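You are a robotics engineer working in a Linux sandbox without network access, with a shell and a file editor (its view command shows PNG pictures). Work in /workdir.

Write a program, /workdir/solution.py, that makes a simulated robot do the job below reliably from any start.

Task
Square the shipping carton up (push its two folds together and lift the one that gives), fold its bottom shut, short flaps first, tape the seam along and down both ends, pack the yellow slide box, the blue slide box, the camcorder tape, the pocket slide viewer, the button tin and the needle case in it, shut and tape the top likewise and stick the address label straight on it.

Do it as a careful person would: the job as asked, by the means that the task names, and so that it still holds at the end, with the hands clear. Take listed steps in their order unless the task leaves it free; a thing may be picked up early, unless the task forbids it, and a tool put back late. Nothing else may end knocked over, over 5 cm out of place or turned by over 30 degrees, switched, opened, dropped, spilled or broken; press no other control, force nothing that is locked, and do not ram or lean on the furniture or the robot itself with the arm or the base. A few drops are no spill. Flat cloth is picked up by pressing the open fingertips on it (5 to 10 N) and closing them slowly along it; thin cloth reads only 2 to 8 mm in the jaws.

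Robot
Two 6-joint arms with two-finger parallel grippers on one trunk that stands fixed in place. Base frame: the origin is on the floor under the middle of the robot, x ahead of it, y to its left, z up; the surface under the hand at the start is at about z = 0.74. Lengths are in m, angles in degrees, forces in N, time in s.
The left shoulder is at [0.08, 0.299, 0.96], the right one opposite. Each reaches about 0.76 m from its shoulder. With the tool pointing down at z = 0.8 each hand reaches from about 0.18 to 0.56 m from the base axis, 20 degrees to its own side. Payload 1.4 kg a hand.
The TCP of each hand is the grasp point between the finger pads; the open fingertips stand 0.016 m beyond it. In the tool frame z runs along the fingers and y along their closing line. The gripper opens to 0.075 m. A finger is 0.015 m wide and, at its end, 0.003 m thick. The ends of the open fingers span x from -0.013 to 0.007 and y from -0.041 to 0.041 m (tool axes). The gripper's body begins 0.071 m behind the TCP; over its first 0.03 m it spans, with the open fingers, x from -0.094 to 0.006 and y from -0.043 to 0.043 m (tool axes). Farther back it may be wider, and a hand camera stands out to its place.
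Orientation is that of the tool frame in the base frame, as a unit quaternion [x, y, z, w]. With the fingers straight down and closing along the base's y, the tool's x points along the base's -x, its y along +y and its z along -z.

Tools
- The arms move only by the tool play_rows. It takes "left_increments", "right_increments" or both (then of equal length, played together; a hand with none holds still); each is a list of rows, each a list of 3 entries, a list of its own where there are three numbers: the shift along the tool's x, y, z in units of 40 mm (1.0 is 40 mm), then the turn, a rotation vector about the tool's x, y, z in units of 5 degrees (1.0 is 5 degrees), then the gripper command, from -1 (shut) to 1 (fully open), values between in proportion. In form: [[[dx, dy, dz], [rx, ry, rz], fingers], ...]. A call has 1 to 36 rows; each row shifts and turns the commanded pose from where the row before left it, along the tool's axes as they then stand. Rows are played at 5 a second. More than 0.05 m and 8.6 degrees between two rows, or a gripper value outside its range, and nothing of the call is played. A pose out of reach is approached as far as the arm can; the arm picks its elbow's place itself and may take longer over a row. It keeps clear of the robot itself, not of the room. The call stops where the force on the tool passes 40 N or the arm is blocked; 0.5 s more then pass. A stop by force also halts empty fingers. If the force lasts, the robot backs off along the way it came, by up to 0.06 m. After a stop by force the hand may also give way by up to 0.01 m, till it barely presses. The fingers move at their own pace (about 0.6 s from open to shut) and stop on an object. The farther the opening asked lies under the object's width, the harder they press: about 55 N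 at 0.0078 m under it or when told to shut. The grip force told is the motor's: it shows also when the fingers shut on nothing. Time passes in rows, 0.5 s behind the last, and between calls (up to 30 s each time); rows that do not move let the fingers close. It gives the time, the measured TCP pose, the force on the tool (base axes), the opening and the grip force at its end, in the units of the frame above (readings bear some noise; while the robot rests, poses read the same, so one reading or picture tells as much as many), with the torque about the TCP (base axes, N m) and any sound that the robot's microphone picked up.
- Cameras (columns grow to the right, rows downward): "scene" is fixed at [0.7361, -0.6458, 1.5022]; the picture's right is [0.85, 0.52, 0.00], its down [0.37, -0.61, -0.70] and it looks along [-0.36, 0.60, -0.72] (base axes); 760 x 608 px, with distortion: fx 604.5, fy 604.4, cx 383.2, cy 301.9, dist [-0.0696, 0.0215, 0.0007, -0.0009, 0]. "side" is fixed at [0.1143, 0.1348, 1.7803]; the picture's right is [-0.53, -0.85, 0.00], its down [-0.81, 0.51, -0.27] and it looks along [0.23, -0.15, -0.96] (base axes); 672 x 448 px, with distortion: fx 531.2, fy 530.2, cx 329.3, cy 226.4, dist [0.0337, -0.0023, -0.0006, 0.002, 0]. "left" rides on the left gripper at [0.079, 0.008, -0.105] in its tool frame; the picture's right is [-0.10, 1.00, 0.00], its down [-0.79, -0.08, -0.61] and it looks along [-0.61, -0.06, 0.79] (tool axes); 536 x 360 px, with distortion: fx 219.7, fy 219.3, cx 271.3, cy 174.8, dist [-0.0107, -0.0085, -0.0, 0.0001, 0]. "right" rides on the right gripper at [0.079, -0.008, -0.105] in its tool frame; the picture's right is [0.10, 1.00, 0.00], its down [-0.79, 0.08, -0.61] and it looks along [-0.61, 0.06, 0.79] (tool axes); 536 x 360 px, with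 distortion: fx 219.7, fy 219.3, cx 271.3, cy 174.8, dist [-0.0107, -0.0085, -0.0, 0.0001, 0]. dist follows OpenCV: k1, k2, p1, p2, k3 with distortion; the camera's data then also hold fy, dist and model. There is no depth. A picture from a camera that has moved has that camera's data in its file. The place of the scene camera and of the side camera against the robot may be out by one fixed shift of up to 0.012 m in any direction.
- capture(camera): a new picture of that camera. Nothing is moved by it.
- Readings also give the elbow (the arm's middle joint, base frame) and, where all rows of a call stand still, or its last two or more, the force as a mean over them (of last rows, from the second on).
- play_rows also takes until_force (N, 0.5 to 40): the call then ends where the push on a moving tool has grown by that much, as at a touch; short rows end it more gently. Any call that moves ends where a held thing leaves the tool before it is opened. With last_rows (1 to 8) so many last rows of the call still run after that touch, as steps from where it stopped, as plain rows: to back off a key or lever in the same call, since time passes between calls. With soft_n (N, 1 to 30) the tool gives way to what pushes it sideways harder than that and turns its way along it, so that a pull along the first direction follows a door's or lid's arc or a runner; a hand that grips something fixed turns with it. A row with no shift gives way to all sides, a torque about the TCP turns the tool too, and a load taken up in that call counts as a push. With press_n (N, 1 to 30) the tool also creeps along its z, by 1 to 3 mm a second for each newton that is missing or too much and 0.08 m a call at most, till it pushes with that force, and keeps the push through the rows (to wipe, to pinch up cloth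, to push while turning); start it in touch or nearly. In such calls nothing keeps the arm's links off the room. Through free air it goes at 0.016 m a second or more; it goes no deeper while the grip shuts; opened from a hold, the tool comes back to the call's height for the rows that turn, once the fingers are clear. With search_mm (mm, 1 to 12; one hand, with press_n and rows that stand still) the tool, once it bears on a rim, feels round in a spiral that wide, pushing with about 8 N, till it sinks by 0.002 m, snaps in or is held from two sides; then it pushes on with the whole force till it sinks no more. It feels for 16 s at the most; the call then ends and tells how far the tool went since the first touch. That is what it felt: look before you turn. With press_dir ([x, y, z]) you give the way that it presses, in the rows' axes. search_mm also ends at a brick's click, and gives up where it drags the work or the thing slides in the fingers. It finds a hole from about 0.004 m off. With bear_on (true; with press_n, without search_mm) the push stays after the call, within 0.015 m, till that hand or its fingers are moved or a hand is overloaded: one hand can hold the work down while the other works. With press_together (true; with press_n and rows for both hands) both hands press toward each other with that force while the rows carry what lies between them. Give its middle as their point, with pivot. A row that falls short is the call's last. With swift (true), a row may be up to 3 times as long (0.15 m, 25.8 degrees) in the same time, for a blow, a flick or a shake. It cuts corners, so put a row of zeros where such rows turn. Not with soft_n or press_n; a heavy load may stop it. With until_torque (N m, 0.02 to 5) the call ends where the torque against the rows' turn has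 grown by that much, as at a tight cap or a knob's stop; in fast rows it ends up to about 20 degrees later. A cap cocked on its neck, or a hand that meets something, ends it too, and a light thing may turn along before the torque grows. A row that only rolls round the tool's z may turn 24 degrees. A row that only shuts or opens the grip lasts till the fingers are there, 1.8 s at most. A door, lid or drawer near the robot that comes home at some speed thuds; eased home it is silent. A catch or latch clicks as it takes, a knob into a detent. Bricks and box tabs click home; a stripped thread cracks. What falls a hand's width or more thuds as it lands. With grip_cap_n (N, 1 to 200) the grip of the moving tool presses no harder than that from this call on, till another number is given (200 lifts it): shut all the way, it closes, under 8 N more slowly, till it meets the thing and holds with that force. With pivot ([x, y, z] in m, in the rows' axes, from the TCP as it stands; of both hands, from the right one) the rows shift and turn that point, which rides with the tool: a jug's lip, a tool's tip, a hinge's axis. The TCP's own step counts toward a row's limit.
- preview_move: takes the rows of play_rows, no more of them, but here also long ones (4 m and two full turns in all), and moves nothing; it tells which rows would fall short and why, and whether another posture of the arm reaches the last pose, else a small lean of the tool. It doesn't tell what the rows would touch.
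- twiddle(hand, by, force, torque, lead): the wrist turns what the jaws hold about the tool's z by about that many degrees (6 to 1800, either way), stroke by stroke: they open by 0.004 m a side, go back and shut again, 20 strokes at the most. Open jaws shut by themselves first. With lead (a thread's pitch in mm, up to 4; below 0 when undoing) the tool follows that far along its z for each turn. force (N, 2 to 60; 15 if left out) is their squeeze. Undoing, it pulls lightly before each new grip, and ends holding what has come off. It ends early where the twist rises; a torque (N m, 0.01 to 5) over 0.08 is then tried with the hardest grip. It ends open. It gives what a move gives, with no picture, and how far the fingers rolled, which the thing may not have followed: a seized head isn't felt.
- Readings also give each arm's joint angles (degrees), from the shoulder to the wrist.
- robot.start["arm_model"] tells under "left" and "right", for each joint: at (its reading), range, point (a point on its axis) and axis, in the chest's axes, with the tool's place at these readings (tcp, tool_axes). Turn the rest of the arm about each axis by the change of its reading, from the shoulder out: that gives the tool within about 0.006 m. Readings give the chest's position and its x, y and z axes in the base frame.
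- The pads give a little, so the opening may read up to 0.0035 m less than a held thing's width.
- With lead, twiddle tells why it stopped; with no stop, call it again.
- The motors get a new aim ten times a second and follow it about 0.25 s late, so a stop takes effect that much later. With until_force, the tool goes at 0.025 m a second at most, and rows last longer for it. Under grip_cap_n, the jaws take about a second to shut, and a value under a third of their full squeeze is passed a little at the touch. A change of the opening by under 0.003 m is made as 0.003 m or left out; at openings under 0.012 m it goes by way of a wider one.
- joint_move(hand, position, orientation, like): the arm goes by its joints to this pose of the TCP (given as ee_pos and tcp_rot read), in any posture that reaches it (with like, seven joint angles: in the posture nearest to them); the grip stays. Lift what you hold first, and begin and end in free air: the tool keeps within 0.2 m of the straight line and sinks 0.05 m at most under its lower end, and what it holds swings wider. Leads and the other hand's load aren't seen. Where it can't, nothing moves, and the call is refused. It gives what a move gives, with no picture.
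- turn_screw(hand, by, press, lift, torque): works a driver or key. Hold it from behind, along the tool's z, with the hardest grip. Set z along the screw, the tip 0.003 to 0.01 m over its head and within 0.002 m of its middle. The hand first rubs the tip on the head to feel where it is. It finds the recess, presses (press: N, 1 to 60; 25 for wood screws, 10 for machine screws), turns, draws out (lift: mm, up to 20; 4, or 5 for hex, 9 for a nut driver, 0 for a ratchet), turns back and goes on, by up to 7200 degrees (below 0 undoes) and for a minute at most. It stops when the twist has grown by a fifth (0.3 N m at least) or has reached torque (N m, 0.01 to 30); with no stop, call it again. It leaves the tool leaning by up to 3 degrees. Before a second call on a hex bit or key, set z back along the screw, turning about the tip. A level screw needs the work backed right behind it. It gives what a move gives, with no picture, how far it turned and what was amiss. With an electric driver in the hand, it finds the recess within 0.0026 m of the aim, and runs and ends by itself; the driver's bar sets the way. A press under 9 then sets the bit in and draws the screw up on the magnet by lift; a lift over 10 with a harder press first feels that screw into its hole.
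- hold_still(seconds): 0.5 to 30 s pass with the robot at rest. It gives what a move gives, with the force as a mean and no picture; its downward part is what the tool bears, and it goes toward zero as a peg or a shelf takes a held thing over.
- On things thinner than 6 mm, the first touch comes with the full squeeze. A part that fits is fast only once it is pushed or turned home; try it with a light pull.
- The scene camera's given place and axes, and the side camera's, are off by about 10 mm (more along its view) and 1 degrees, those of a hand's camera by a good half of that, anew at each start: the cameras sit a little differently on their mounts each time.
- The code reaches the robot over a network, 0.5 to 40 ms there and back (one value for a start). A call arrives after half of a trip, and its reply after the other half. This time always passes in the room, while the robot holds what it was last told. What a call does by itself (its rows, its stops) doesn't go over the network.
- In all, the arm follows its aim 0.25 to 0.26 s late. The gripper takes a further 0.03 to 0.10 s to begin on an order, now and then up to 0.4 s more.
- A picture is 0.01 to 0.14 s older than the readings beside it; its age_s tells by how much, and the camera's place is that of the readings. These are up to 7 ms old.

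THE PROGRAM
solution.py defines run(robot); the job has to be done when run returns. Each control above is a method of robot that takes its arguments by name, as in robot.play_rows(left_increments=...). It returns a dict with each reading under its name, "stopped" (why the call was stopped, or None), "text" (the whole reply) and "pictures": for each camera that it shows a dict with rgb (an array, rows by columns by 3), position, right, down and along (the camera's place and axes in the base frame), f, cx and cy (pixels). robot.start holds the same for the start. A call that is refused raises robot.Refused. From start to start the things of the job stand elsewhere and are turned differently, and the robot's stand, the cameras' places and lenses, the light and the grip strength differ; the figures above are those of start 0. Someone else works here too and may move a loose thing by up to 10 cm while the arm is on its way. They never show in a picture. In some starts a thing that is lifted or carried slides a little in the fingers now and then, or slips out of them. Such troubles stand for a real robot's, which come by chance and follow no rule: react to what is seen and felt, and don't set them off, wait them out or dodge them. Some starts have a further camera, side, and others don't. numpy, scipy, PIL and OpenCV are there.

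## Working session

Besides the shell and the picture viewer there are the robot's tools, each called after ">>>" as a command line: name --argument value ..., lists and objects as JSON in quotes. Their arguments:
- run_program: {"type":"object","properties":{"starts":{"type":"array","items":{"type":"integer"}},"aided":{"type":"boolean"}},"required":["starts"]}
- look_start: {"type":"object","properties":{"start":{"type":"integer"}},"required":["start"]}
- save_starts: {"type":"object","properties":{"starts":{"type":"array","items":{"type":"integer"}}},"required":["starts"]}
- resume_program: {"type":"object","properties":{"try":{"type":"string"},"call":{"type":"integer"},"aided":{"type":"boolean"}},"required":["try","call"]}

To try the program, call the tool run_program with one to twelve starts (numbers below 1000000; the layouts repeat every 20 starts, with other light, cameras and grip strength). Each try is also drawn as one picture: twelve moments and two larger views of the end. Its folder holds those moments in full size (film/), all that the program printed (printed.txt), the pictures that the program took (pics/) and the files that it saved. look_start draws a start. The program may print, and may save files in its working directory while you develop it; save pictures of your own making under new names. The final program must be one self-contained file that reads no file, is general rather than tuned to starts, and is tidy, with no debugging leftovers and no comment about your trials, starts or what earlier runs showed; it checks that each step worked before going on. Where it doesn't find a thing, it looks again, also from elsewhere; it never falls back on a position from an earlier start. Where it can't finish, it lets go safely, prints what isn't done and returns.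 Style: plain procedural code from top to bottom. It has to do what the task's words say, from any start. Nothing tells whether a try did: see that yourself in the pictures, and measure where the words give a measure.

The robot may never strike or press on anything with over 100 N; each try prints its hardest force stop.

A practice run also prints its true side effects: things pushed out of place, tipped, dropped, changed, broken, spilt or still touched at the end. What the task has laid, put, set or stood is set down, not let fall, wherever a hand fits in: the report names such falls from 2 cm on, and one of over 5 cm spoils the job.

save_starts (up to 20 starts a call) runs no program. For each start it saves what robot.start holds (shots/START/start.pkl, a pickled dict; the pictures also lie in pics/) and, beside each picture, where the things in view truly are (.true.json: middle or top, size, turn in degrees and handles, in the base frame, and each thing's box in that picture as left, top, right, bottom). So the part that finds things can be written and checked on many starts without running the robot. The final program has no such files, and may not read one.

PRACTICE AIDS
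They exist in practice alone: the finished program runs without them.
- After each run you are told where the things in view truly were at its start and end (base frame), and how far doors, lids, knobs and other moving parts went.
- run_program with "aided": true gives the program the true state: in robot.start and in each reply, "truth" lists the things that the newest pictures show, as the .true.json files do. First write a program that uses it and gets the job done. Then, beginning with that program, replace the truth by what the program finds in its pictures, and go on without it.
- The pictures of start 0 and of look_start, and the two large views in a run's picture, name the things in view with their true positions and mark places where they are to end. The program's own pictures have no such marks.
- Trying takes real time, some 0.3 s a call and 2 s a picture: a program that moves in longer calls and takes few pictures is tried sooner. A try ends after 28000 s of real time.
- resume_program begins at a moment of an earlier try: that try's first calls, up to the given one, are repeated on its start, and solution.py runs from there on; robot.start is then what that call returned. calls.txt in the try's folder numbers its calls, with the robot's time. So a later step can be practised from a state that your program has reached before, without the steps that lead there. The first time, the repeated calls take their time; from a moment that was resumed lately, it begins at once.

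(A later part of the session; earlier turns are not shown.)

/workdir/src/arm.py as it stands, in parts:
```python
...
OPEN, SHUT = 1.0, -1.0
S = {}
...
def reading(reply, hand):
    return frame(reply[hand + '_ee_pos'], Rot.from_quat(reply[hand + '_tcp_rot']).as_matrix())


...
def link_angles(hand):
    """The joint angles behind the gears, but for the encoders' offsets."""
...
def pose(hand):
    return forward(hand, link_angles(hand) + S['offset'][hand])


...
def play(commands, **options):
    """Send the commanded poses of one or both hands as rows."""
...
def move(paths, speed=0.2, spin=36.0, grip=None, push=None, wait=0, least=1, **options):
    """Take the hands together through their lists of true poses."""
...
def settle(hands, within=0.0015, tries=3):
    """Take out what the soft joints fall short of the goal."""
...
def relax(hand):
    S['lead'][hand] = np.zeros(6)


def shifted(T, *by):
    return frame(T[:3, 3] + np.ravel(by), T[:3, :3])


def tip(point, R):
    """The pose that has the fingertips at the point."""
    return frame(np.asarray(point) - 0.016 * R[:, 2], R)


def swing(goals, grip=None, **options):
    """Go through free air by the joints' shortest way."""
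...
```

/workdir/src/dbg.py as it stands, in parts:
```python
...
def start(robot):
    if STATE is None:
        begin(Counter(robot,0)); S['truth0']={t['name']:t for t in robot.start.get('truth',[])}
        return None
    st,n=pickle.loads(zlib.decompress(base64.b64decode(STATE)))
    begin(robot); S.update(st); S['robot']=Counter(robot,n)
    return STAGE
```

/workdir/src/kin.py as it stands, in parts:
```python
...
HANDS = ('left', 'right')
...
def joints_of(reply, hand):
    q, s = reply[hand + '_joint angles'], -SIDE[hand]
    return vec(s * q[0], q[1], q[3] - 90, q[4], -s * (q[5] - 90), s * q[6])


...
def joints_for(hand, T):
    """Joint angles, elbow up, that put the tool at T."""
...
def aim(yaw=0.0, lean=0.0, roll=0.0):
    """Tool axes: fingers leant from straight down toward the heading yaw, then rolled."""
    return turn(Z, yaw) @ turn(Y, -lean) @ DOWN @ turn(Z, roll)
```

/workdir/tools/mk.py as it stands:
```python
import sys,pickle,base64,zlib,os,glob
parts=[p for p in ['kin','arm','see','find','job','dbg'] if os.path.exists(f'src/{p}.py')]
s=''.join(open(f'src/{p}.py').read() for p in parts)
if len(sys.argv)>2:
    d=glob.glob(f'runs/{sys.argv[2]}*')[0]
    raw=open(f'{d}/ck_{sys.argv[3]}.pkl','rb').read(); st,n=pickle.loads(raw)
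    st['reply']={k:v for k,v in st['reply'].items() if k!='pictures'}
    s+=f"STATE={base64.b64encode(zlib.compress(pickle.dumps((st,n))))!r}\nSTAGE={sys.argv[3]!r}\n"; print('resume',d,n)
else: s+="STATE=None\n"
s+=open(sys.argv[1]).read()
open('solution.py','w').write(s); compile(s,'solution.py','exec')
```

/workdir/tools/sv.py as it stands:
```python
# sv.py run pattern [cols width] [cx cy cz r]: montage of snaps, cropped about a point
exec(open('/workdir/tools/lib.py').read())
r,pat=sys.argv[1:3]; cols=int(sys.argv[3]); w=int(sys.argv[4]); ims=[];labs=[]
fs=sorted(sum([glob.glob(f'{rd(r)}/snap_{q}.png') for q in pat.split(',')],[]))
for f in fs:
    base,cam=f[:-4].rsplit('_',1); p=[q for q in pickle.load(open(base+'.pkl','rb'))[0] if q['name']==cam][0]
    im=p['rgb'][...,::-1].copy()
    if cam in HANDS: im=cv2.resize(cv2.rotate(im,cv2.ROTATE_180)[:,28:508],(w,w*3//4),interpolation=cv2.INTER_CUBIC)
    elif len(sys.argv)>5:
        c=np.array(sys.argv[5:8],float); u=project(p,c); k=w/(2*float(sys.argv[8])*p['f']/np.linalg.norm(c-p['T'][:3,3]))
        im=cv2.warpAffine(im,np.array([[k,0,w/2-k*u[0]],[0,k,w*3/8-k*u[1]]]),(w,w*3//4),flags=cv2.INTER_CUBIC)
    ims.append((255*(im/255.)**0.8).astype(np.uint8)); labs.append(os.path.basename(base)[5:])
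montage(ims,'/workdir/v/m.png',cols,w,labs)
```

>>> resume_program --try "005_start14" --call 51 --aided true

```text
start 14: the program ran to its end; ended at 88 s after 29 calls; force stops 0; side effects: keep board is still touched; keep carton front top is still touched; keep gun is still touched; picture: runs/008_start14/film.png
truly, at the start (base frame, m): shipping carton middle [0.313, 0.042, 0.751], turned -90.0 degrees; yellow slide box middle [0.533, 0.291, 0.762], turned 116.0 degrees; shipping carton inside top [0.271, 0.042, 0.827], turned -90.0 degrees; blue slide box middle [0.485, 0.381, 0.764], turned 169.0 degrees; camcorder tape middle [0.336, 0.228, 0.758], turned 0.0 degrees; pocket slide viewer middle [0.231, 0.227, 0.766], turned -90.0 degrees; button tin middle [0.268, 0.307, 0.762], turned -74.0 degrees; needle case middle [0.345, 0.374, 0.759], turned 103.0 degrees; address label middle [0.421, -0.457, 0.824], turned -90.0 degrees; shipping carton back bottom flap middle [0.227, -0.108, 0.76], turned to 0.0 degrees (shut 90.0, open 0.0); shipping carton back wall middle [0.314, -0.107, 0.76], turned to 178.0 degrees (shut 90.0, open 0.0); shipping carton front bottom flap middle [0.226, 0.042, 0.751], turned to 0.0 degrees (shut 90.0, open 0.0); packing board middle [0.343, -0.062, 0.744], turned -90.0 degrees; shipping carton left bottom flap middle [0.23, 0.077, 0.757], turned to 0.0 degrees (shut 90.0, open 0.0); shipping carton left wall middle [0.312, 0.078, 0.757], turned to 2.0 degrees (shut 90.0, open 0.0); shipping carton right bottom flap middle [0.232, -0.143, 0.753], turned to -0.0 degrees (shut 90.0, open 0.0)
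truly, at the end (base frame, m): shipping carton middle [0.308, 0.042, 0.751], turned -88.0 degrees; yellow slide box middle [0.533, 0.291, 0.762], turned 116.0 degrees; shipping carton inside top [0.266, 0.041, 0.827], turned -88.0 degrees; blue slide box middle [0.485, 0.381, 0.764], turned 169.0 degrees; camcorder tape middle [0.336, 0.228, 0.758], turned 0.0 degrees; pocket slide viewer middle [0.231, 0.227, 0.766], turned -90.0 degrees; button tin middle [0.268, 0.307, 0.762], turned -74.0 degrees; needle case middle [0.345, 0.374, 0.759], turned 103.0 degrees; address label middle [0.421, -0.457, 0.824], turned -90.0 degrees; shipping carton front top flap middle [0.394, 0.045, 0.751], turned to -0.0 degrees (shut 90.0, open 0.0); shipping carton left top flap middle [0.389, 0.08, 0.757], turned to 0.0 degrees (shut 90.0, open 0.0); red tape gun middle [0.347, -0.339, 0.778], turned 2.0 degrees; shipping carton right wall middle [0.315, -0.143, 0.753], turned to 2.0 degrees (shut 90.0, open 0.0); shipping carton right top flap middle [0.397, -0.14, 0.753], turned to -0.0 degrees (shut 90.0, open 0.0); shipping carton left wall middle [0.307, 0.077, 0.757], turned to 2.0 degrees (shut 90.0, open 0.0); shipping carton back wall middle [0.313, -0.108, 0.76], turned to 178.0 degrees (shut 90.0, open 0.0)
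truly, parts that move: shipping carton back bottom flap turns from 90 (shut) to 0 (open) degrees: 0 at the start, 0 to 0 on the way, 0 at the end; shipping carton back wall turns from 90 (shut) to 0 (open) degrees: 178 at the start, 178 to 178 on the way, 178 at the end; shipping carton front bottom flap turns from 90 (shut) to 0 (open) degrees: 0 at the start, 0 to 0 on the way, 0 at the end; shipping carton left bottom flap turns from 90 (shut) to 0 (open) degrees: 0 at the start, 0 to 0 on the way, 0 at the end; shipping carton left wall turns from 90 (shut) to 0 (open) degrees: 2 at the start, 2 to 2 on the way, 2 at the end; shipping carton right bottom flap turns from 90 (shut) to 0 (open) degrees: -0 at the start, -0 to -0 on the way, -0 at the end; shipping carton right wall turns from 90 (shut) to 0 (open) degrees: 2 at the start, 2 to 2 on the way, 2 at the end; shipping carton right top flap turns from 90 (shut) to 0 (open) degrees: -0 at the start, -0 to -0 on the way, -0 at the end
    left [0.454 0.053 0.768] err [-0.4  1.3 -4.7] [ 0.2  0.3 -0.2] F [2.0, -1.5, -0.1] w 0.0
    right [ 0.349 -0.239  0.765] err [-3.1 -4.5 -2.9] [-0.6  0.7 -0.5] F [1.3, 0.5, 2.2] w 0.0
0 a [0.313, 0.042, 0.751] -90.0 0 ftf=0 ltf=0 rw=2 rtf=0 bw=178 btf=0
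    left [0.436 0.056 0.767] err [ 2.2  4.2 -5.3] [-0.2 -0.1 -0.1] F [2.7, -1.1, -0.8] w 0.0
1 b [0.309, 0.042, 0.751] -88.0 0 ftf=0 ltf=0 rw=2 rtf=0 lw=2 bw=178
    left [0.435 0.056 0.762] err [ 1.   4.5 -6.1] [ 0.2 -0.2  0.2] F [0.3, -0.2, 14.6] w 0.0
2 c [0.308, 0.042, 0.751] -88.0 0 ftf=0 ltf=0 rw=2 rtf=0 lw=2 bw=178
CHECK pin 64 t 77.2
3 lift2 [0.308, 0.042, 0.751] -88.0 0 ftf=0 ltf=0 rw=2 rtf=0 bw=178 lw=2
    left [0.435 0.056 0.762] err [ 1.   4.5 -6.1] [ 0.2 -0.2  0.2] F [0.1, -0.3, 14.2] w 0.0
    right [ 0.345 -0.226  0.765] err [-7.3 -1.  -2.3] [-0.5  1.8 -0.2] F [-1.9, -0.4, 1.3] w 0.0
4 lift5 [0.308, 0.042, 0.751] -88.0 0 ftf=0 ltf=0 rw=2 rtf=0 bw=178 lw=2
    left [0.435 0.056 0.762] err [ 1.   4.5 -6.1] [ 0.2 -0.2  0.2] F [0.7, 0.8, 13.9] w 0.0
    right [ 0.346 -0.225  0.771] err [-6.4 -0.7 -4.6] [-0.4  2.2 -0.6] F [-0.1, 0.3, -1.0] w 0.0
5 lift10 [0.308, 0.042, 0.751] -88.0 0 ftf=0 ltf=0 rw=2 rtf=0 bw=178 lw=2
    left [0.435 0.056 0.762] err [ 1.   4.5 -6.1] [ 0.2 -0.2  0.2] F [0.7, -0.7, 14.0] w 0.0
    right [ 0.347 -0.223  0.784] err [-5.1 -0.5 -4.7] [-0.3  2.  -0.5] F [0.5, -0.5, -0.6] w 0.0
6 lift20 [0.308, 0.042, 0.751] -88.0 0 ftf=0 ltf=0 rw=2 rtf=0 bw=178 lw=2
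    left [0.435 0.056 0.762] err [ 1.   4.5 -6.1] [ 0.2 -0.2  0.2] F [0.8, 1.1, 14.6] w 0.0
    right [ 0.348 -0.216  0.81 ] err [-4.2  0.1 -3.7] [-0.1  1.6 -0.3] F [0.0, -0.4, -1.3] w 0.0
7 lift30 [0.308, 0.042, 0.751] -88.0 0 ftf=0 ltf=0 rw=2 rtf=0 bw=178 lw=2
    left [0.435 0.056 0.762] err [ 1.   4.4 -6.1] [ 0.2 -0.2  0.2] F [-0.4, 0.6, 14.4] w 0.0
    right [ 0.348 -0.205  0.833] err [-4.2 -0.3 -4.2] [ 0.   1.7 -0.3] F [-0.3, -0.6, -0.5] w 0.0
CHECK open 74 t 84.2
8 back20 [0.308, 0.042, 0.751] -88.0 0 ftf=0 ltf=0 rw=2 rtf=0 lw=2 bw=178
    right [ 0.345 -0.232  0.808] err [-7.6 -9.3 -5.6] [-1.9  2.  -0.5] F [0.0, -0.1, 1.2] w 0.0
9 back10 [0.308, 0.042, 0.751] -88.0 0 ftf=0 ltf=0 rw=2 rtf=0 lw=2 bw=178
    right [ 0.344 -0.239  0.783] err [-8.4 -9.  -5.2] [-2.   2.  -0.4] F [0.2, 1.0, 0.8] w 0.0
10 back2 [0.308, 0.042, 0.751] -88.0 0 ftf=0 ltf=0 rw=2 rtf=0 lw=2 bw=178
    right [ 0.344 -0.241  0.765] err [-7.9 -8.6 -3. ] [-1.9  1.7 -0.5] F [-0.3, 0.9, 2.0] w 0.0
```

```bash
cd /workdir && python3 tools/sv.py 008 '00*,02*,05*,07*' 3 600 0.36 -0.08 0.8 0.25; cat runs/008_start14/calls.txt | sed -n 50,66p | cut -c1-220
```

```text
50 66.7 s capture
51 66.7 s capture
52 70.2 s play_rows
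53 71.7 s play_rows
54 72.5 s play_rows
55 73.2 s play_rows
56 73.9 s play_rows
57 74.0 s capture
58 74.0 s capture
59 75.6 s play_rows
60 75.6 s capture
61 75.6 s capture
62 77.2 s play_rows
63 77.2 s capture
64 77.3 s capture
65 78.6 s play_rows
66 78.7 s capture
```

View /workdir/v/m.png

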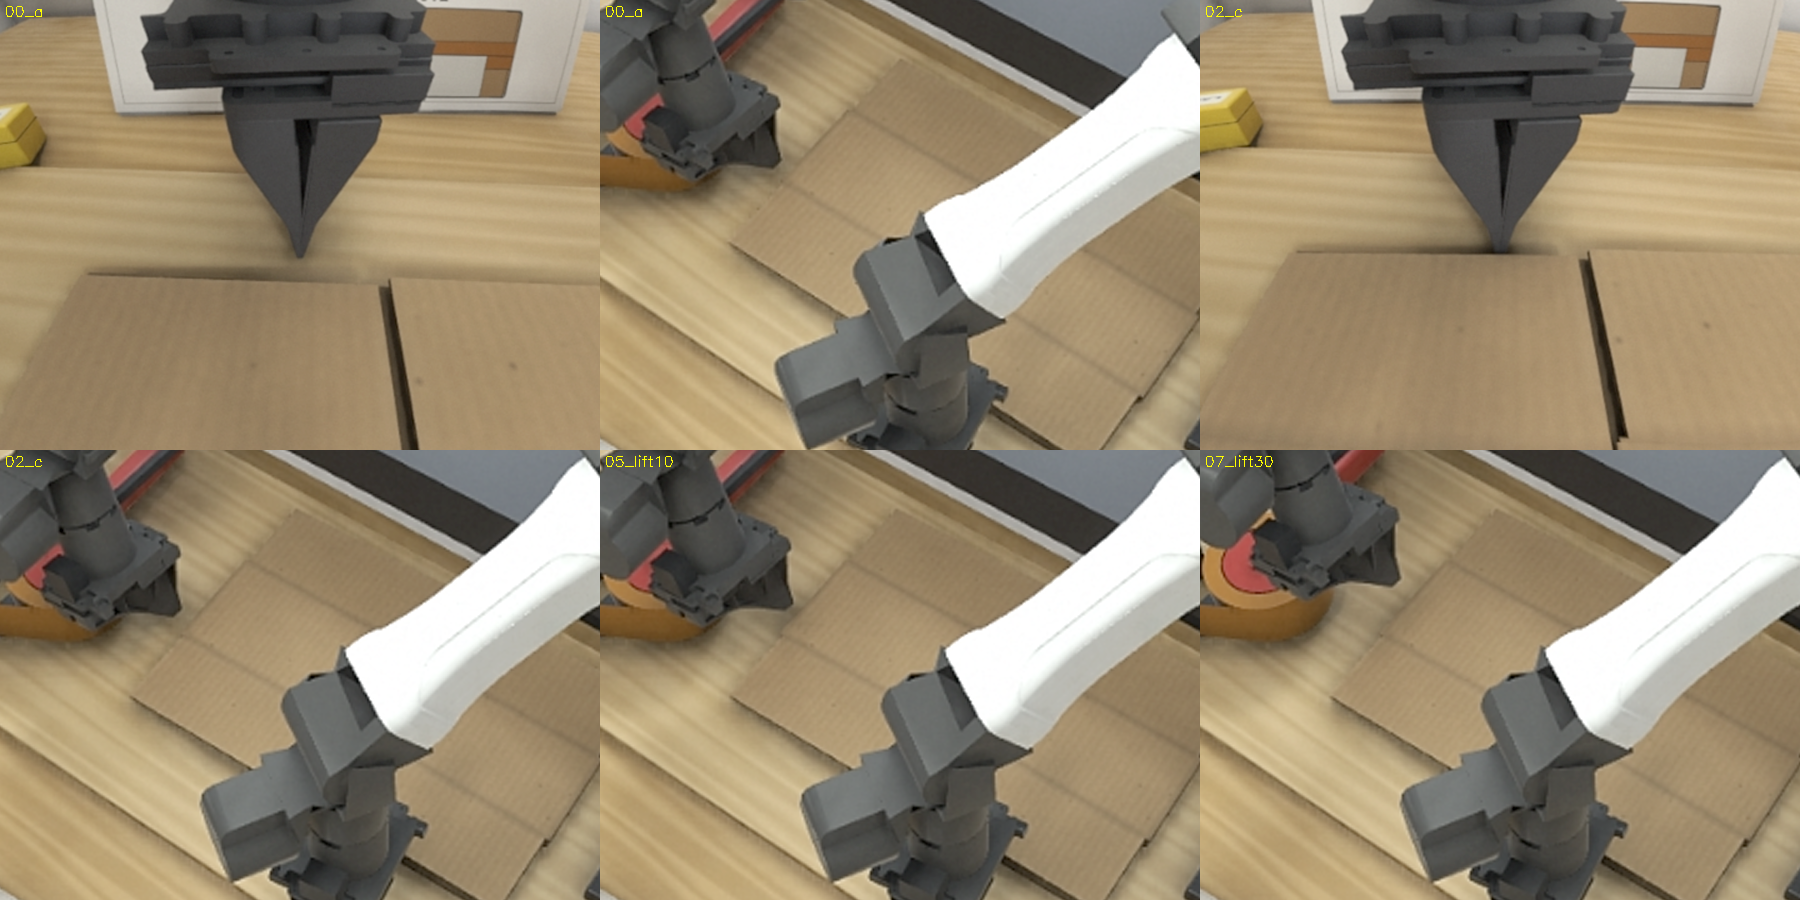

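```bash
cd /workdir && cat > exp/e7.py <<'E'
def run(robot):
    start(robot)
    S.setdefault('push',{h:np.zeros(3) for h in HANDS}); S.setdefault('load',{h:(np.zeros(3),np.zeros(3)) for h in HANDS})
    cx,cy,_=S['truth0']['shipping carton']['centre']
    RL=aim(10,0); yl=cy+0.01
    def L(x,z): return tip([x+0.006,yl,z],RL)
    def jj(h='left'):
        print('  cmd-read',(joints_for(h,S['command'][h])-joints_of(S['reply'],h)).round(2),'short',(joints_for(h, S['goal'][h]) - link_angles(h) - S['offset'][h]).round(2),'lead',S['lead'][h].round(2),'way',S['way'][h].round(1),((pose(h)[:3,3]-S['goal'][h][:3,3])*1000).round(1))
    swing({'left':L(cx+0.135,0.82)},grip={'left':SHUT}); jj()
    print(S['reply']['text'])
    move({'left':L(cx+0.135,0.78)},speed=0.08); jj()
    for i in range(5): settle(['left'],0.0003,1); jj()
    S['reply']=S['robot'].hold_still(seconds=2); jj()
    for p in ([0.33,0.1,0.85],[0.33,0.1,0.80],[0.33,0.13,0.80],[0.36,0.13,0.80],[0.36,0.13,0.83]):
        relax('left'); move({'left':tip(p,RL)}); jj()
        for i in range(3): settle(['left'],0.0003,1); jj()
        print()
E
python3 tools/mk.py exp/e7.py 005 cal
```

```text
resume runs/005_start14 51
```

>>> resume_program --try "005_start14" --call 51

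```text
start 14: the program ran to its end; ended at 93 s after 28 calls; force stops 0; side effects: none; picture: runs/009_start14/film.png
truly, at the start (base frame, m): shipping carton middle [0.313, 0.042, 0.751], turned -90.0 degrees; yellow slide box middle [0.533, 0.291, 0.762], turned 116.0 degrees; shipping carton inside top [0.271, 0.042, 0.827], turned -90.0 degrees; blue slide box middle [0.485, 0.381, 0.764], turned 169.0 degrees; camcorder tape middle [0.336, 0.228, 0.758], turned 0.0 degrees; pocket slide viewer middle [0.231, 0.227, 0.766], turned -90.0 degrees; button tin middle [0.268, 0.307, 0.762], turned -74.0 degrees; needle case middle [0.345, 0.374, 0.759], turned 103.0 degrees; address label middle [0.421, -0.457, 0.824], turned -90.0 degrees; shipping carton back bottom flap middle [0.227, -0.108, 0.76], turned to 0.0 degrees (shut 90.0, open 0.0); shipping carton back wall middle [0.314, -0.107, 0.76], turned to 178.0 degrees (shut 90.0, open 0.0); shipping carton front bottom flap middle [0.226, 0.042, 0.751], turned to 0.0 degrees (shut 90.0, open 0.0); packing board middle [0.343, -0.062, 0.744], turned -90.0 degrees; shipping carton left bottom flap middle [0.23, 0.077, 0.757], turned to 0.0 degrees (shut 90.0, open 0.0); shipping carton left wall middle [0.312, 0.078, 0.757], turned to 2.0 degrees (shut 90.0, open 0.0); shipping carton right bottom flap middle [0.232, -0.143, 0.753], turned to -0.0 degrees (shut 90.0, open 0.0)
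truly, at the end (base frame, m): shipping carton middle [0.313, 0.042, 0.751], turned -90.0 degrees; yellow slide box middle [0.533, 0.291, 0.762], turned 116.0 degrees; shipping carton inside top [0.271, 0.042, 0.827], turned -90.0 degrees; blue slide box middle [0.485, 0.381, 0.764], turned 169.0 degrees; camcorder tape middle [0.336, 0.228, 0.758], turned 0.0 degrees; pocket slide viewer middle [0.231, 0.227, 0.766], turned -90.0 degrees; button tin middle [0.268, 0.307, 0.762], turned -74.0 degrees; needle case middle [0.345, 0.374, 0.759], turned 103.0 degrees; address label middle [0.421, -0.457, 0.824], turned -90.0 degrees; shipping carton left top flap middle [0.395, 0.078, 0.757], turned to 0.0 degrees (shut 90.0, open 0.0); shipping carton left wall middle [0.312, 0.078, 0.757], turned to 2.0 degrees (shut 90.0, open 0.0); shipping carton front top flap middle [0.399, 0.043, 0.751], turned to 0.0 degrees (shut 90.0, open 0.0); shipping carton left bottom flap middle [0.23, 0.077, 0.757], turned to 0.0 degrees (shut 90.0, open 0.0); shipping carton front bottom flap middle [0.226, 0.042, 0.751], turned to 0.0 degrees (shut 90.0, open 0.0); packing board middle [0.343, -0.062, 0.744], turned -90.0 degrees; shipping carton back top flap middle [0.4, -0.107, 0.76], turned to 0.0 degrees (shut 90.0, open 0.0)
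truly, parts that move: shipping carton back bottom flap turns from 90 (shut) to 0 (open) degrees: 0 at the start, 0 to 0 on the way, 0 at the end; shipping carton back wall turns from 90 (shut) to 0 (open) degrees: 178 at the start, 178 to 178 on the way, 178 at the end; shipping carton front bottom flap turns from 90 (shut) to 0 (open) degrees: 0 at the start, 0 to 0 on the way, 0 at the end; shipping carton left bottom flap turns from 90 (shut) to 0 (open) degrees: 0 at the start, 0 to 0 on the way, 0 at the end; shipping carton left wall turns from 90 (shut) to 0 (open) degrees: 2 at the start, 2 to 2 on the way, 2 at the end; shipping carton right bottom flap turns from 90 (shut) to 0 (open) degrees: -0 at the start, -0 to -0 on the way, -0 at the end; shipping carton right wall turns from 90 (shut) to 0 (open) degrees: 2 at the start, 2 to 2 on the way, 2 at the end; shipping carton right top flap turns from 90 (shut) to 0 (open) degrees: -0 at the start, -0 to -0 on the way, -0 at the end
0.04  0.04] lead [ 0.29 -0.22 -0.58  0.13 -0.17  0.31] way [ 0.5  0.2 -0.6 -0.6 -0.5  0.4] [ 1.6  0.3 -1.7]
  cmd-read [-0.08 -0.88 -0.68  0.47 -0.22  0.34] short [-0.25 -0.12  0.23 -0.23  0.04 -0.22] lead [ 0.1  -0.49 -0.55  0.47 -0.14  0.34] way [-0.  -0.6 -0.5  0.3 -0.4  0.5] [1.  1.1 0.2]

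  cmd-read [ 0.24 -0.64  0.17 -0.05 -0.08  0.35] short [ 0.07 -0.1  -0.54  0.49  0.07 -0.01] lead [0. 0. 0. 0. 0. 0.] way [ 1.  -1.   1.  -1.  -0.4  1. ] [-1.9  0.3 -2.5]
  cmd-read [ 0.1  -0.64 -0.77  0.37  0.06  0.34] short [-0.15  0.05 -0.1  -0.21  0.04 -0.02] lead [ 0.07 -0.09 -0.49  0.44  0.07 -0.01] way [ 1.  -1.  -0.4  0.2 -0.3  1. ] [-0.9  1.2  0.1]
  cmd-read [-0.12 -0.43 -0.73  0.2   0.13  0.21] short [-0.25  0.1   0.26  0.05  0.04 -0.11] lead [-0.07 -0.05 -0.58  0.26  0.1  -0.02] way [ 0.6 -0.9 -0.6 -0.3 -0.2  0.9] [2.6 0.2 1.3]
  cmd-read [-0.31 -0.2  -0.04  0.31  0.22 -0.11] short [-0.16  0.1   0.32  0.03  0.05 -0.28] lead [-0.29  0.03 -0.34  0.3   0.14 -0.12] way [ 0.  -0.6  0.  -0.2 -0.   0.7] [ 2.6 -0.3  1.5]

  cmd-read [-0.08  0.68 -0.75  0.4   0.08  0.03] short [-0.39  0.13 -0.08 -0.16  0.06 -0.4 ] lead [0. 0. 0. 0. 0. 0.] way [ 1.  1. -1.  1. -0.  1.] [0.2 2.5 0.6]
  cmd-read [-0.38  0.5  -0.53  0.05  0.09 -0.52] short [-0.23 -0.21  0.31 -0.24 -0.04 -0.24] lead [-0.35  0.12 -0.07 -0.14  0.05 -0.36] way [ 0.   1.  -1.   0.6  0.1  0. ] [ 1.1  1.3 -0.1]
  cmd-read [-0.52  0.08  0.3  -0.31  0.02 -0.49] short [-0.03 -0.16  0.31 -0.07 -0.03  0.35] lead [-0.55 -0.08  0.21 -0.36  0.02 -0.58] way [-0.5  0.5 -0.2 -0.   0.  -0.6] [ 1.3 -0.6  0.1]
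  cmd-read [-0.36 -0.3   0.01  0.12 -0.04  0.19] short [ 0.15 -0.11 -0.93  0.68  0.    0.38] lead [-0.58 -0.22  0.48 -0.43 -0.01 -0.26] way [-0.6  0.1  0.5 -0.2 -0.1  0.3] [-3.4  0.4 -4. ]

  cmd-read [-0.08 -0.69 -0.84  0.56  0.07  0.35] short [ 0.02 -0.11 -0.21  0.03  0.03  0.32] lead [0. 0. 0. 0. 0. 0.] way [-0.6 -1.  -1.   1.  -0.1  0.3] [-1.3  0.2 -1.4]
  cmd-read [-0.06 -0.8  -0.83  0.39  0.12  0.22] short [ 0.02 -0.13  0.05 -0.25  0.04 -0.45] lead [ 0.02 -0.1  -0.19  0.02  0.03  0.29] way [-0.6 -1.  -1.   1.  -0.   1. ] [-1.1  0.5 -0.4]
  cmd-read [-0.02 -0.71 -0.6   0.33  0.1  -0.44] short [ 0.04  0.04  0.14  0.21  0.   -0.31] lead [ 0.04 -0.22 -0.15 -0.2   0.06 -0.12] way [-0.5 -1.  -0.9  0.4  0.1 -0.1] [ 1.5 -0.8  0.6]
  cmd-read [ 0.04 -0.61 -0.22  0.3   0.1  -0.42] short [ 0.1   0.07  0.14 -0.25 -0.07  0.29] lead [ 0.07 -0.18 -0.02 -0.01  0.06 -0.39] way [-0.4 -0.9 -0.5  0.9  0.1 -0.9] [-0.3 -0.5  1. ]
```

```bash
cd /workdir && head -45 runs/009_start14/printed.txt
```

```text
  cmd-read [-0.27  1.21 -1.58  0.88 -0.41 -0.15] short [-0.16  0.73 -1.03  0.73 -0.09  0.19] lead [0. 0. 0. 0. 0. 0.] way [-1.   1.  -1.   0.3 -1.  -1. ] [0.8 1.2 1.3]
t: 69.9
left_ee_pos: [0.4548, 0.0407, 0.8409]
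left_tcp_rot: [-0.078, 0.996, -0.031, 0.002]
left_ft_force: [-2.9, 0.8, -0.6]
left_wrist_torque: [0.0, 0.01, -0.03]
left_width: 0.0
left_grasp_force: 38.5
left_joint angles: [29.0, 58.6, 0.0, 49.0, 70.3, 87.2, 38.1]
left_elbow: [0.2739, 0.1811, 1.0981]
right_ee_pos: [0.271, -0.2988, 1.0744]
right_tcp_rot: [-0.002, 0.974, 0.005, 0.228]
right_ft_force: [0.2, -0.5, -0.6]
right_wrist_torque: [-0.01, 0.0, -0.01]
right_width: 0.0752
right_grasp_force: 0.1
right_joint angles: [-0.1, -23.4, 0.0, 102.1, 74.9, 89.4, -0.2]
right_elbow: [-0.025, -0.3001, 1.202]
left joints allow a turn about the tool's z of: [160.0, -80.0]
chest position: [0.0001, 0.0001, 0.96]
chest axes: [[1.0, 0.0, 0.0], [0.0, 1.0, 0.0], [0.0, 0.0, 1.0]]
  cmd-read [-0.17  0.44  1.   -0.63 -0.31 -0.15] short [-0.04 -0.15  0.3  -0.15  0.    0.28] lead [0. 0. 0. 0. 0. 0.] way [-1.  1.  1. -1. -1. -1.] [ 0.6 -0.2  0.1]
  cmd-read [-0.2   0.08  1.16 -0.67 -0.3   0.17] short [-0.05 -0.18  0.24 -0.09  0.    0.1 ] lead [-0.03 -0.13  0.27 -0.14  0.    0.25] way [-1.   0.6  1.  -1.  -1.  -0.3] [ 0.5  0.1 -0.4]
  cmd-read [-0.24 -0.35  0.28 -0.05 -0.19  0.36] short [-0.07 -0.2  -0.9   0.67  0.12  0.05] lead [-0.07 -0.29  0.49 -0.22  0.01  0.34] way [-1.   0.2  1.  -1.  -1.  -0.1] [-1.9  1.3 -5.2]
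  cmd-read [-0.31 -0.72 -0.53  0.17 -0.07  0.45] short [-0.1  -0.16  0.55 -0.73  0.05  0.07] lead [-0.14 -0.47 -0.32  0.38  0.11  0.38] way [-1.  -0.3 -1.   0.7 -0.7  0.1] [-0.3  0.8  1.3]
  cmd-read [-0.39 -1.1   0.53 -0.1   0.03  0.18] short [-0.11 -0.14  0.18  0.56  0.09 -0.35] lead [-0.23 -0.61  0.17 -0.27  0.16  0.44] way [-1.  -0.7  0.4 -1.  -0.6  0.2] [ 2.8 -0.6 -0.7]
  cmd-read [-0.3  -0.91 -0.    0.37  0.21 -0.39] short [ 0.06  0.39 -0.95 -0.08  0.11 -0.34] lead [-0.33 -0.74  0.33  0.23  0.24  0.12] way [-1.  -1.   0.8  0.4 -0.3 -0.7] [-4.   1.5 -0.4]
  cmd-read [-0.3  -0.91 -0.    0.37  0.21 -0.39] short [ 0.05  0.31 -0.82 -0.2   0.09 -0.28] lead [-0.33 -0.74  0.33  0.23  0.24  0.12] way [-1.  -1.   0.8  0.4 -0.3 -0.7] [-4.   1.6 -0.4]
  cmd-read [-0.32 -0.79  0.41 -0.16  0.07 -0.4 ] short [-0.31 -0.28 -0.25  0.32  0.19 -0.11] lead [0. 0. 0. 0. 0. 0.] way [-1.  -1.   1.  -1.  -0.3 -1. ] [ 0.2  1.4 -2.5]
  cmd-read [-0.5  -0.84 -0.47  0.16  0.33 -0.4 ] short [-0.19 -0.02 -0.51 -0.05  0.07  0.02] lead [-0.28 -0.25 -0.23  0.28  0.17 -0.1 ] way [-1.  -1.   0.4 -0.2  0.2 -1. ] [-2.2  2.4 -1.8]
  cmd-read [-0.27 -0.65 -0.71  0.15  0.26 -0.26] short [ 0.28  0.18  0.54 -0.01 -0.15  0.2 ] lead [-0.45 -0.27 -0.69  0.24  0.23 -0.08] way [-1.  -1.  -0.9 -0.3  0.3 -0.9] [ 2.2 -2.9  2.8]
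  cmd-read [ 0.05 -0.23  0.02  0.24 -0.03  0.11] short [ 0.36  0.25 -0.11  0.15 -0.18  0.18] lead [-0.2  -0.11 -0.2   0.24  0.1   0.1 ] way [-0.3 -0.6  0.4 -0.3 -0.1 -0.5] [-0.6 -1.6  0.8]

  cmd-read [ 0.05  0.64  0.24 -0.13 -0.03  0.01] short [ 0.17  0.09 -0.46  0.35 -0.04  0.19] lead [0. 0. 0. 0. 0. 0.] way [-0.3  1.   1.  -1.  -0.1 -0.5] [-1.6 -0.2 -1.2]
  cmd-read [ 0.21  0.32 -0.67  0.07 -0.2   0.27] short [ 0.15 -0.33 -0.19 -0.2  -0.16  0.16] lead [ 0.15  0.08 -0.41  0.31 -0.03  0.17] way [ 0.1  1.  -0.1 -0.1 -0.1  0. ] [-2.8  1.1 -2.3]
  cmd-read [ 0.15 -0.36 -0.88  0.21 -0.29  0.47] short [-0.21 -0.3   0.04  0.38  0.04  0.04] lead [ 0.29 -0.22 -0.58  0.13 -0.17  0.31] way [ 0.5  0.2 -0.6 -0.6 -0.5  0.4] [ 1.6  0.3 -1.7]
  cmd-read [-0.08 -0.88 -0.68  0.47 -0.22  0.34] short [-0.25 -0.12  0.23 -0.23  0.04 -0.22] lead [ 0.1  -0.49 -0.55  0.47 -0.14  0.34] way [-0.  -0.6 -0.5  0.3 -0.4  0.5] [1.  1.1 0.2]

  cmd-read [ 0.24 -0.64  0.17 -0.05 -0.08  0.35] short [ 0.07 -0.1  -0.54  0.49  0.07 -0.01] lead [0. 0. 0. 0. 0. 0.] way [ 1.  -1.   1.  -1.  -0.4  1. ] [-1.9  0.3 -2.5]
  cmd-read [ 0.1  -0.64 -0.77  0.37  0.06  0.34] short [-0.15  0.05 -0.1  -0.21  0.04 -0.02] lead [ 0.07 -0.09 -0.49  0.44  0.07 -0.01] way [ 1.  -1.  -0.4  0.2 -0.3  1. ] [-0.9  1.2  0.1]
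  cmd-read [-0.12 -0.43 -0.73  0.2   0.13  0.21] short [-0.25  0.1   0.26  0.05  0.04 -0.11] lead [-0.07 -0.05 -0.58  0.26  0.1  -0.02] way [ 0.6 -0.9 -0.6 -0.3 -0.2  0.9] [2.6 0.2 1.3]
  cmd-read [-0.31 -0.2  -0.04  0.31  0.22 -0.11] short [-0.16  0.1   0.32  0.03  0.05 -0.28] lead [-0.29  0.03 -0.34  0.3   0.14 -0.12] way [ 0.  -0.6  0.  -0.2 -0.   0.7] [ 2.6 -0.3  1.5]

  cmd-read [-0.08  0.68 -0.75  0.4   0.08  0.03] short [-0.39  0.13 -0.08 -0.16  0.06 -0.4 ] lead [0. 0. 0. 0. 0. 0.] way [ 1.  1. -1.  1. -0.  1.] [0.2 2.5 0.6]
  cmd-read [-0.38  0.5  -0.53  0.05  0.09 -0.52] short [-0.23 -0.21  0.31 -0.24 -0.04 -0.24] lead [-0.35  0.12 -0.07 -0.14  0.05 -0.36] way [ 0.   1.  -1.   0.6  0.1  0. ] [ 1.1  1.3 -0.1]
```

```bash
cd /workdir && cat > exp/e7.py <<'E'
def run(robot):
    start(robot)
    S.setdefault('push',{h:np.zeros(3) for h in HANDS}); S.setdefault('load',{h:(np.zeros(3),np.zeros(3)) for h in HANDS})
    h='left'; log=[]
    swing({h:tip([0.36,0.13,0.86],aim(10,0))},grip={h:SHUT})
    def step(tag,d,n=1,wait=0):
        T=S['command'][h]
        play({h:[(shifted(T,np.array(d)*(k+1)/n),SHUT) for k in range(n)]+[(shifted(T,np.array(d)),SHUT)]*wait})
        log.append((tag,S['command'][h],reading(S['reply'],h),joints_of(S['reply'],h),S['reply']['t'],S['reply'][h+'_ft_force']))
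    for i in range(4): step('zero',[0,0,0])
    for i in range(16): step('dn1',[0,0,-0.001])
    for i in range(3): step('zero',[0,0,0])
    for i in range(20): step('up1',[0,0,0.001])
    for i in range(16): step('dn1x5',[0,0,-0.001],5)
    for i in range(10): step('up3x3',[0,0,0.003],3)
    for i in range(10): step('dn3',[0,0,-0.003],1,2)
    for i in range(14): step('y1',[0,0.001,0])
    for i in range(14): step('x1',[0.001,0,0])
    for i in range(8): step('tiny',[0,0,0.0001*(-1)**i])
    pickle.dump(log,open('log.pkl','wb'))
E
python3 tools/mk.py exp/e7.py 005 cal
```

```text
resume runs/005_start14 51
```

>>> resume_program --try "005_start14" --call 51

```text
start 14: the program ran to its end; ended at 172 s after 116 calls; force stops 0; side effects: none; picture: runs/010_start14/film.png
truly, at the start (base frame, m): shipping carton middle [0.313, 0.042, 0.751], turned -90.0 degrees; yellow slide box middle [0.533, 0.291, 0.762], turned 116.0 degrees; shipping carton inside top [0.271, 0.042, 0.827], turned -90.0 degrees; blue slide box middle [0.485, 0.381, 0.764], turned 169.0 degrees; camcorder tape middle [0.336, 0.228, 0.758], turned 0.0 degrees; pocket slide viewer middle [0.231, 0.227, 0.766], turned -90.0 degrees; button tin middle [0.268, 0.307, 0.762], turned -74.0 degrees; needle case middle [0.345, 0.374, 0.759], turned 103.0 degrees; address label middle [0.421, -0.457, 0.824], turned -90.0 degrees; shipping carton back bottom flap middle [0.227, -0.108, 0.76], turned to 0.0 degrees (shut 90.0, open 0.0); shipping carton back wall middle [0.314, -0.107, 0.76], turned to 178.0 degrees (shut 90.0, open 0.0); shipping carton front bottom flap middle [0.226, 0.042, 0.751], turned to 0.0 degrees (shut 90.0, open 0.0); packing board middle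 [0.343, -0.062, 0.744], turned -90.0 degrees; shipping carton left bottom flap middle [0.23, 0.077, 0.757], turned to 0.0 degrees (shut 90.0, open 0.0); shipping carton left wall middle [0.312, 0.078, 0.757], turned to 2.0 degrees (shut 90.0, open 0.0); shipping carton right bottom flap middle [0.232, -0.143, 0.753], turned to -0.0 degrees (shut 90.0, open 0.0)
truly, at the end (base frame, m): shipping carton middle [0.313, 0.042, 0.751], turned -90.0 degrees; yellow slide box middle [0.533, 0.291, 0.762], turned 116.0 degrees; shipping carton inside top [0.271, 0.042, 0.827], turned -90.0 degrees; blue slide box middle [0.485, 0.381, 0.764], turned 169.0 degrees; camcorder tape middle [0.336, 0.228, 0.758], turned 0.0 degrees; pocket slide viewer middle [0.231, 0.227, 0.766], turned -90.0 degrees; button tin middle [0.268, 0.307, 0.762], turned -74.0 degrees; needle case middle [0.345, 0.374, 0.759], turned 103.0 degrees; address label middle [0.421, -0.457, 0.824], turned -90.0 degrees; shipping carton left top flap middle [0.395, 0.078, 0.757], turned to 0.0 degrees (shut 90.0, open 0.0); shipping carton left wall middle [0.312, 0.078, 0.757], turned to 2.0 degrees (shut 90.0, open 0.0); shipping carton front top flap middle [0.399, 0.043, 0.751], turned to 0.0 degrees (shut 90.0, open 0.0); shipping carton left bottom flap middle [0.23, 0.077, 0.757], turned to 0.0 degrees (shut 90.0, open 0.0); shipping carton front bottom flap middle [0.226, 0.042, 0.751], turned to 0.0 degrees (shut 90.0, open 0.0); packing board middle [0.343, -0.062, 0.744], turned -90.0 degrees; shipping carton back top flap middle [0.4, -0.107, 0.76], turned to 0.0 degrees (shut 90.0, open 0.0)
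truly, parts that move: shipping carton back bottom flap turns from 90 (shut) to 0 (open) degrees: 0 at the start, 0 to 0 on the way, 0 at the end; shipping carton back wall turns from 90 (shut) to 0 (open) degrees: 178 at the start, 178 to 178 on the way, 178 at the end; shipping carton front bottom flap turns from 90 (shut) to 0 (open) degrees: 0 at the start, 0 to 0 on the way, 0 at the end; shipping carton left bottom flap turns from 90 (shut) to 0 (open) degrees: 0 at the start, 0 to 0 on the way, 0 at the end; shipping carton left wall turns from 90 (shut) to 0 (open) degrees: 2 at the start, 2 to 2 on the way, 2 at the end; shipping carton right bottom flap turns from 90 (shut) to 0 (open) degrees: -0 at the start, -0 to -0 on the way, -0 at the end; shipping carton right wall turns from 90 (shut) to 0 (open) degrees: 2 at the start, 2 to 2 on the way, 2 at the end; shipping carton right top flap turns from 90 (shut) to 0 (open) degrees: -0 at the start, -0 to -0 on the way, -0 at the end
```

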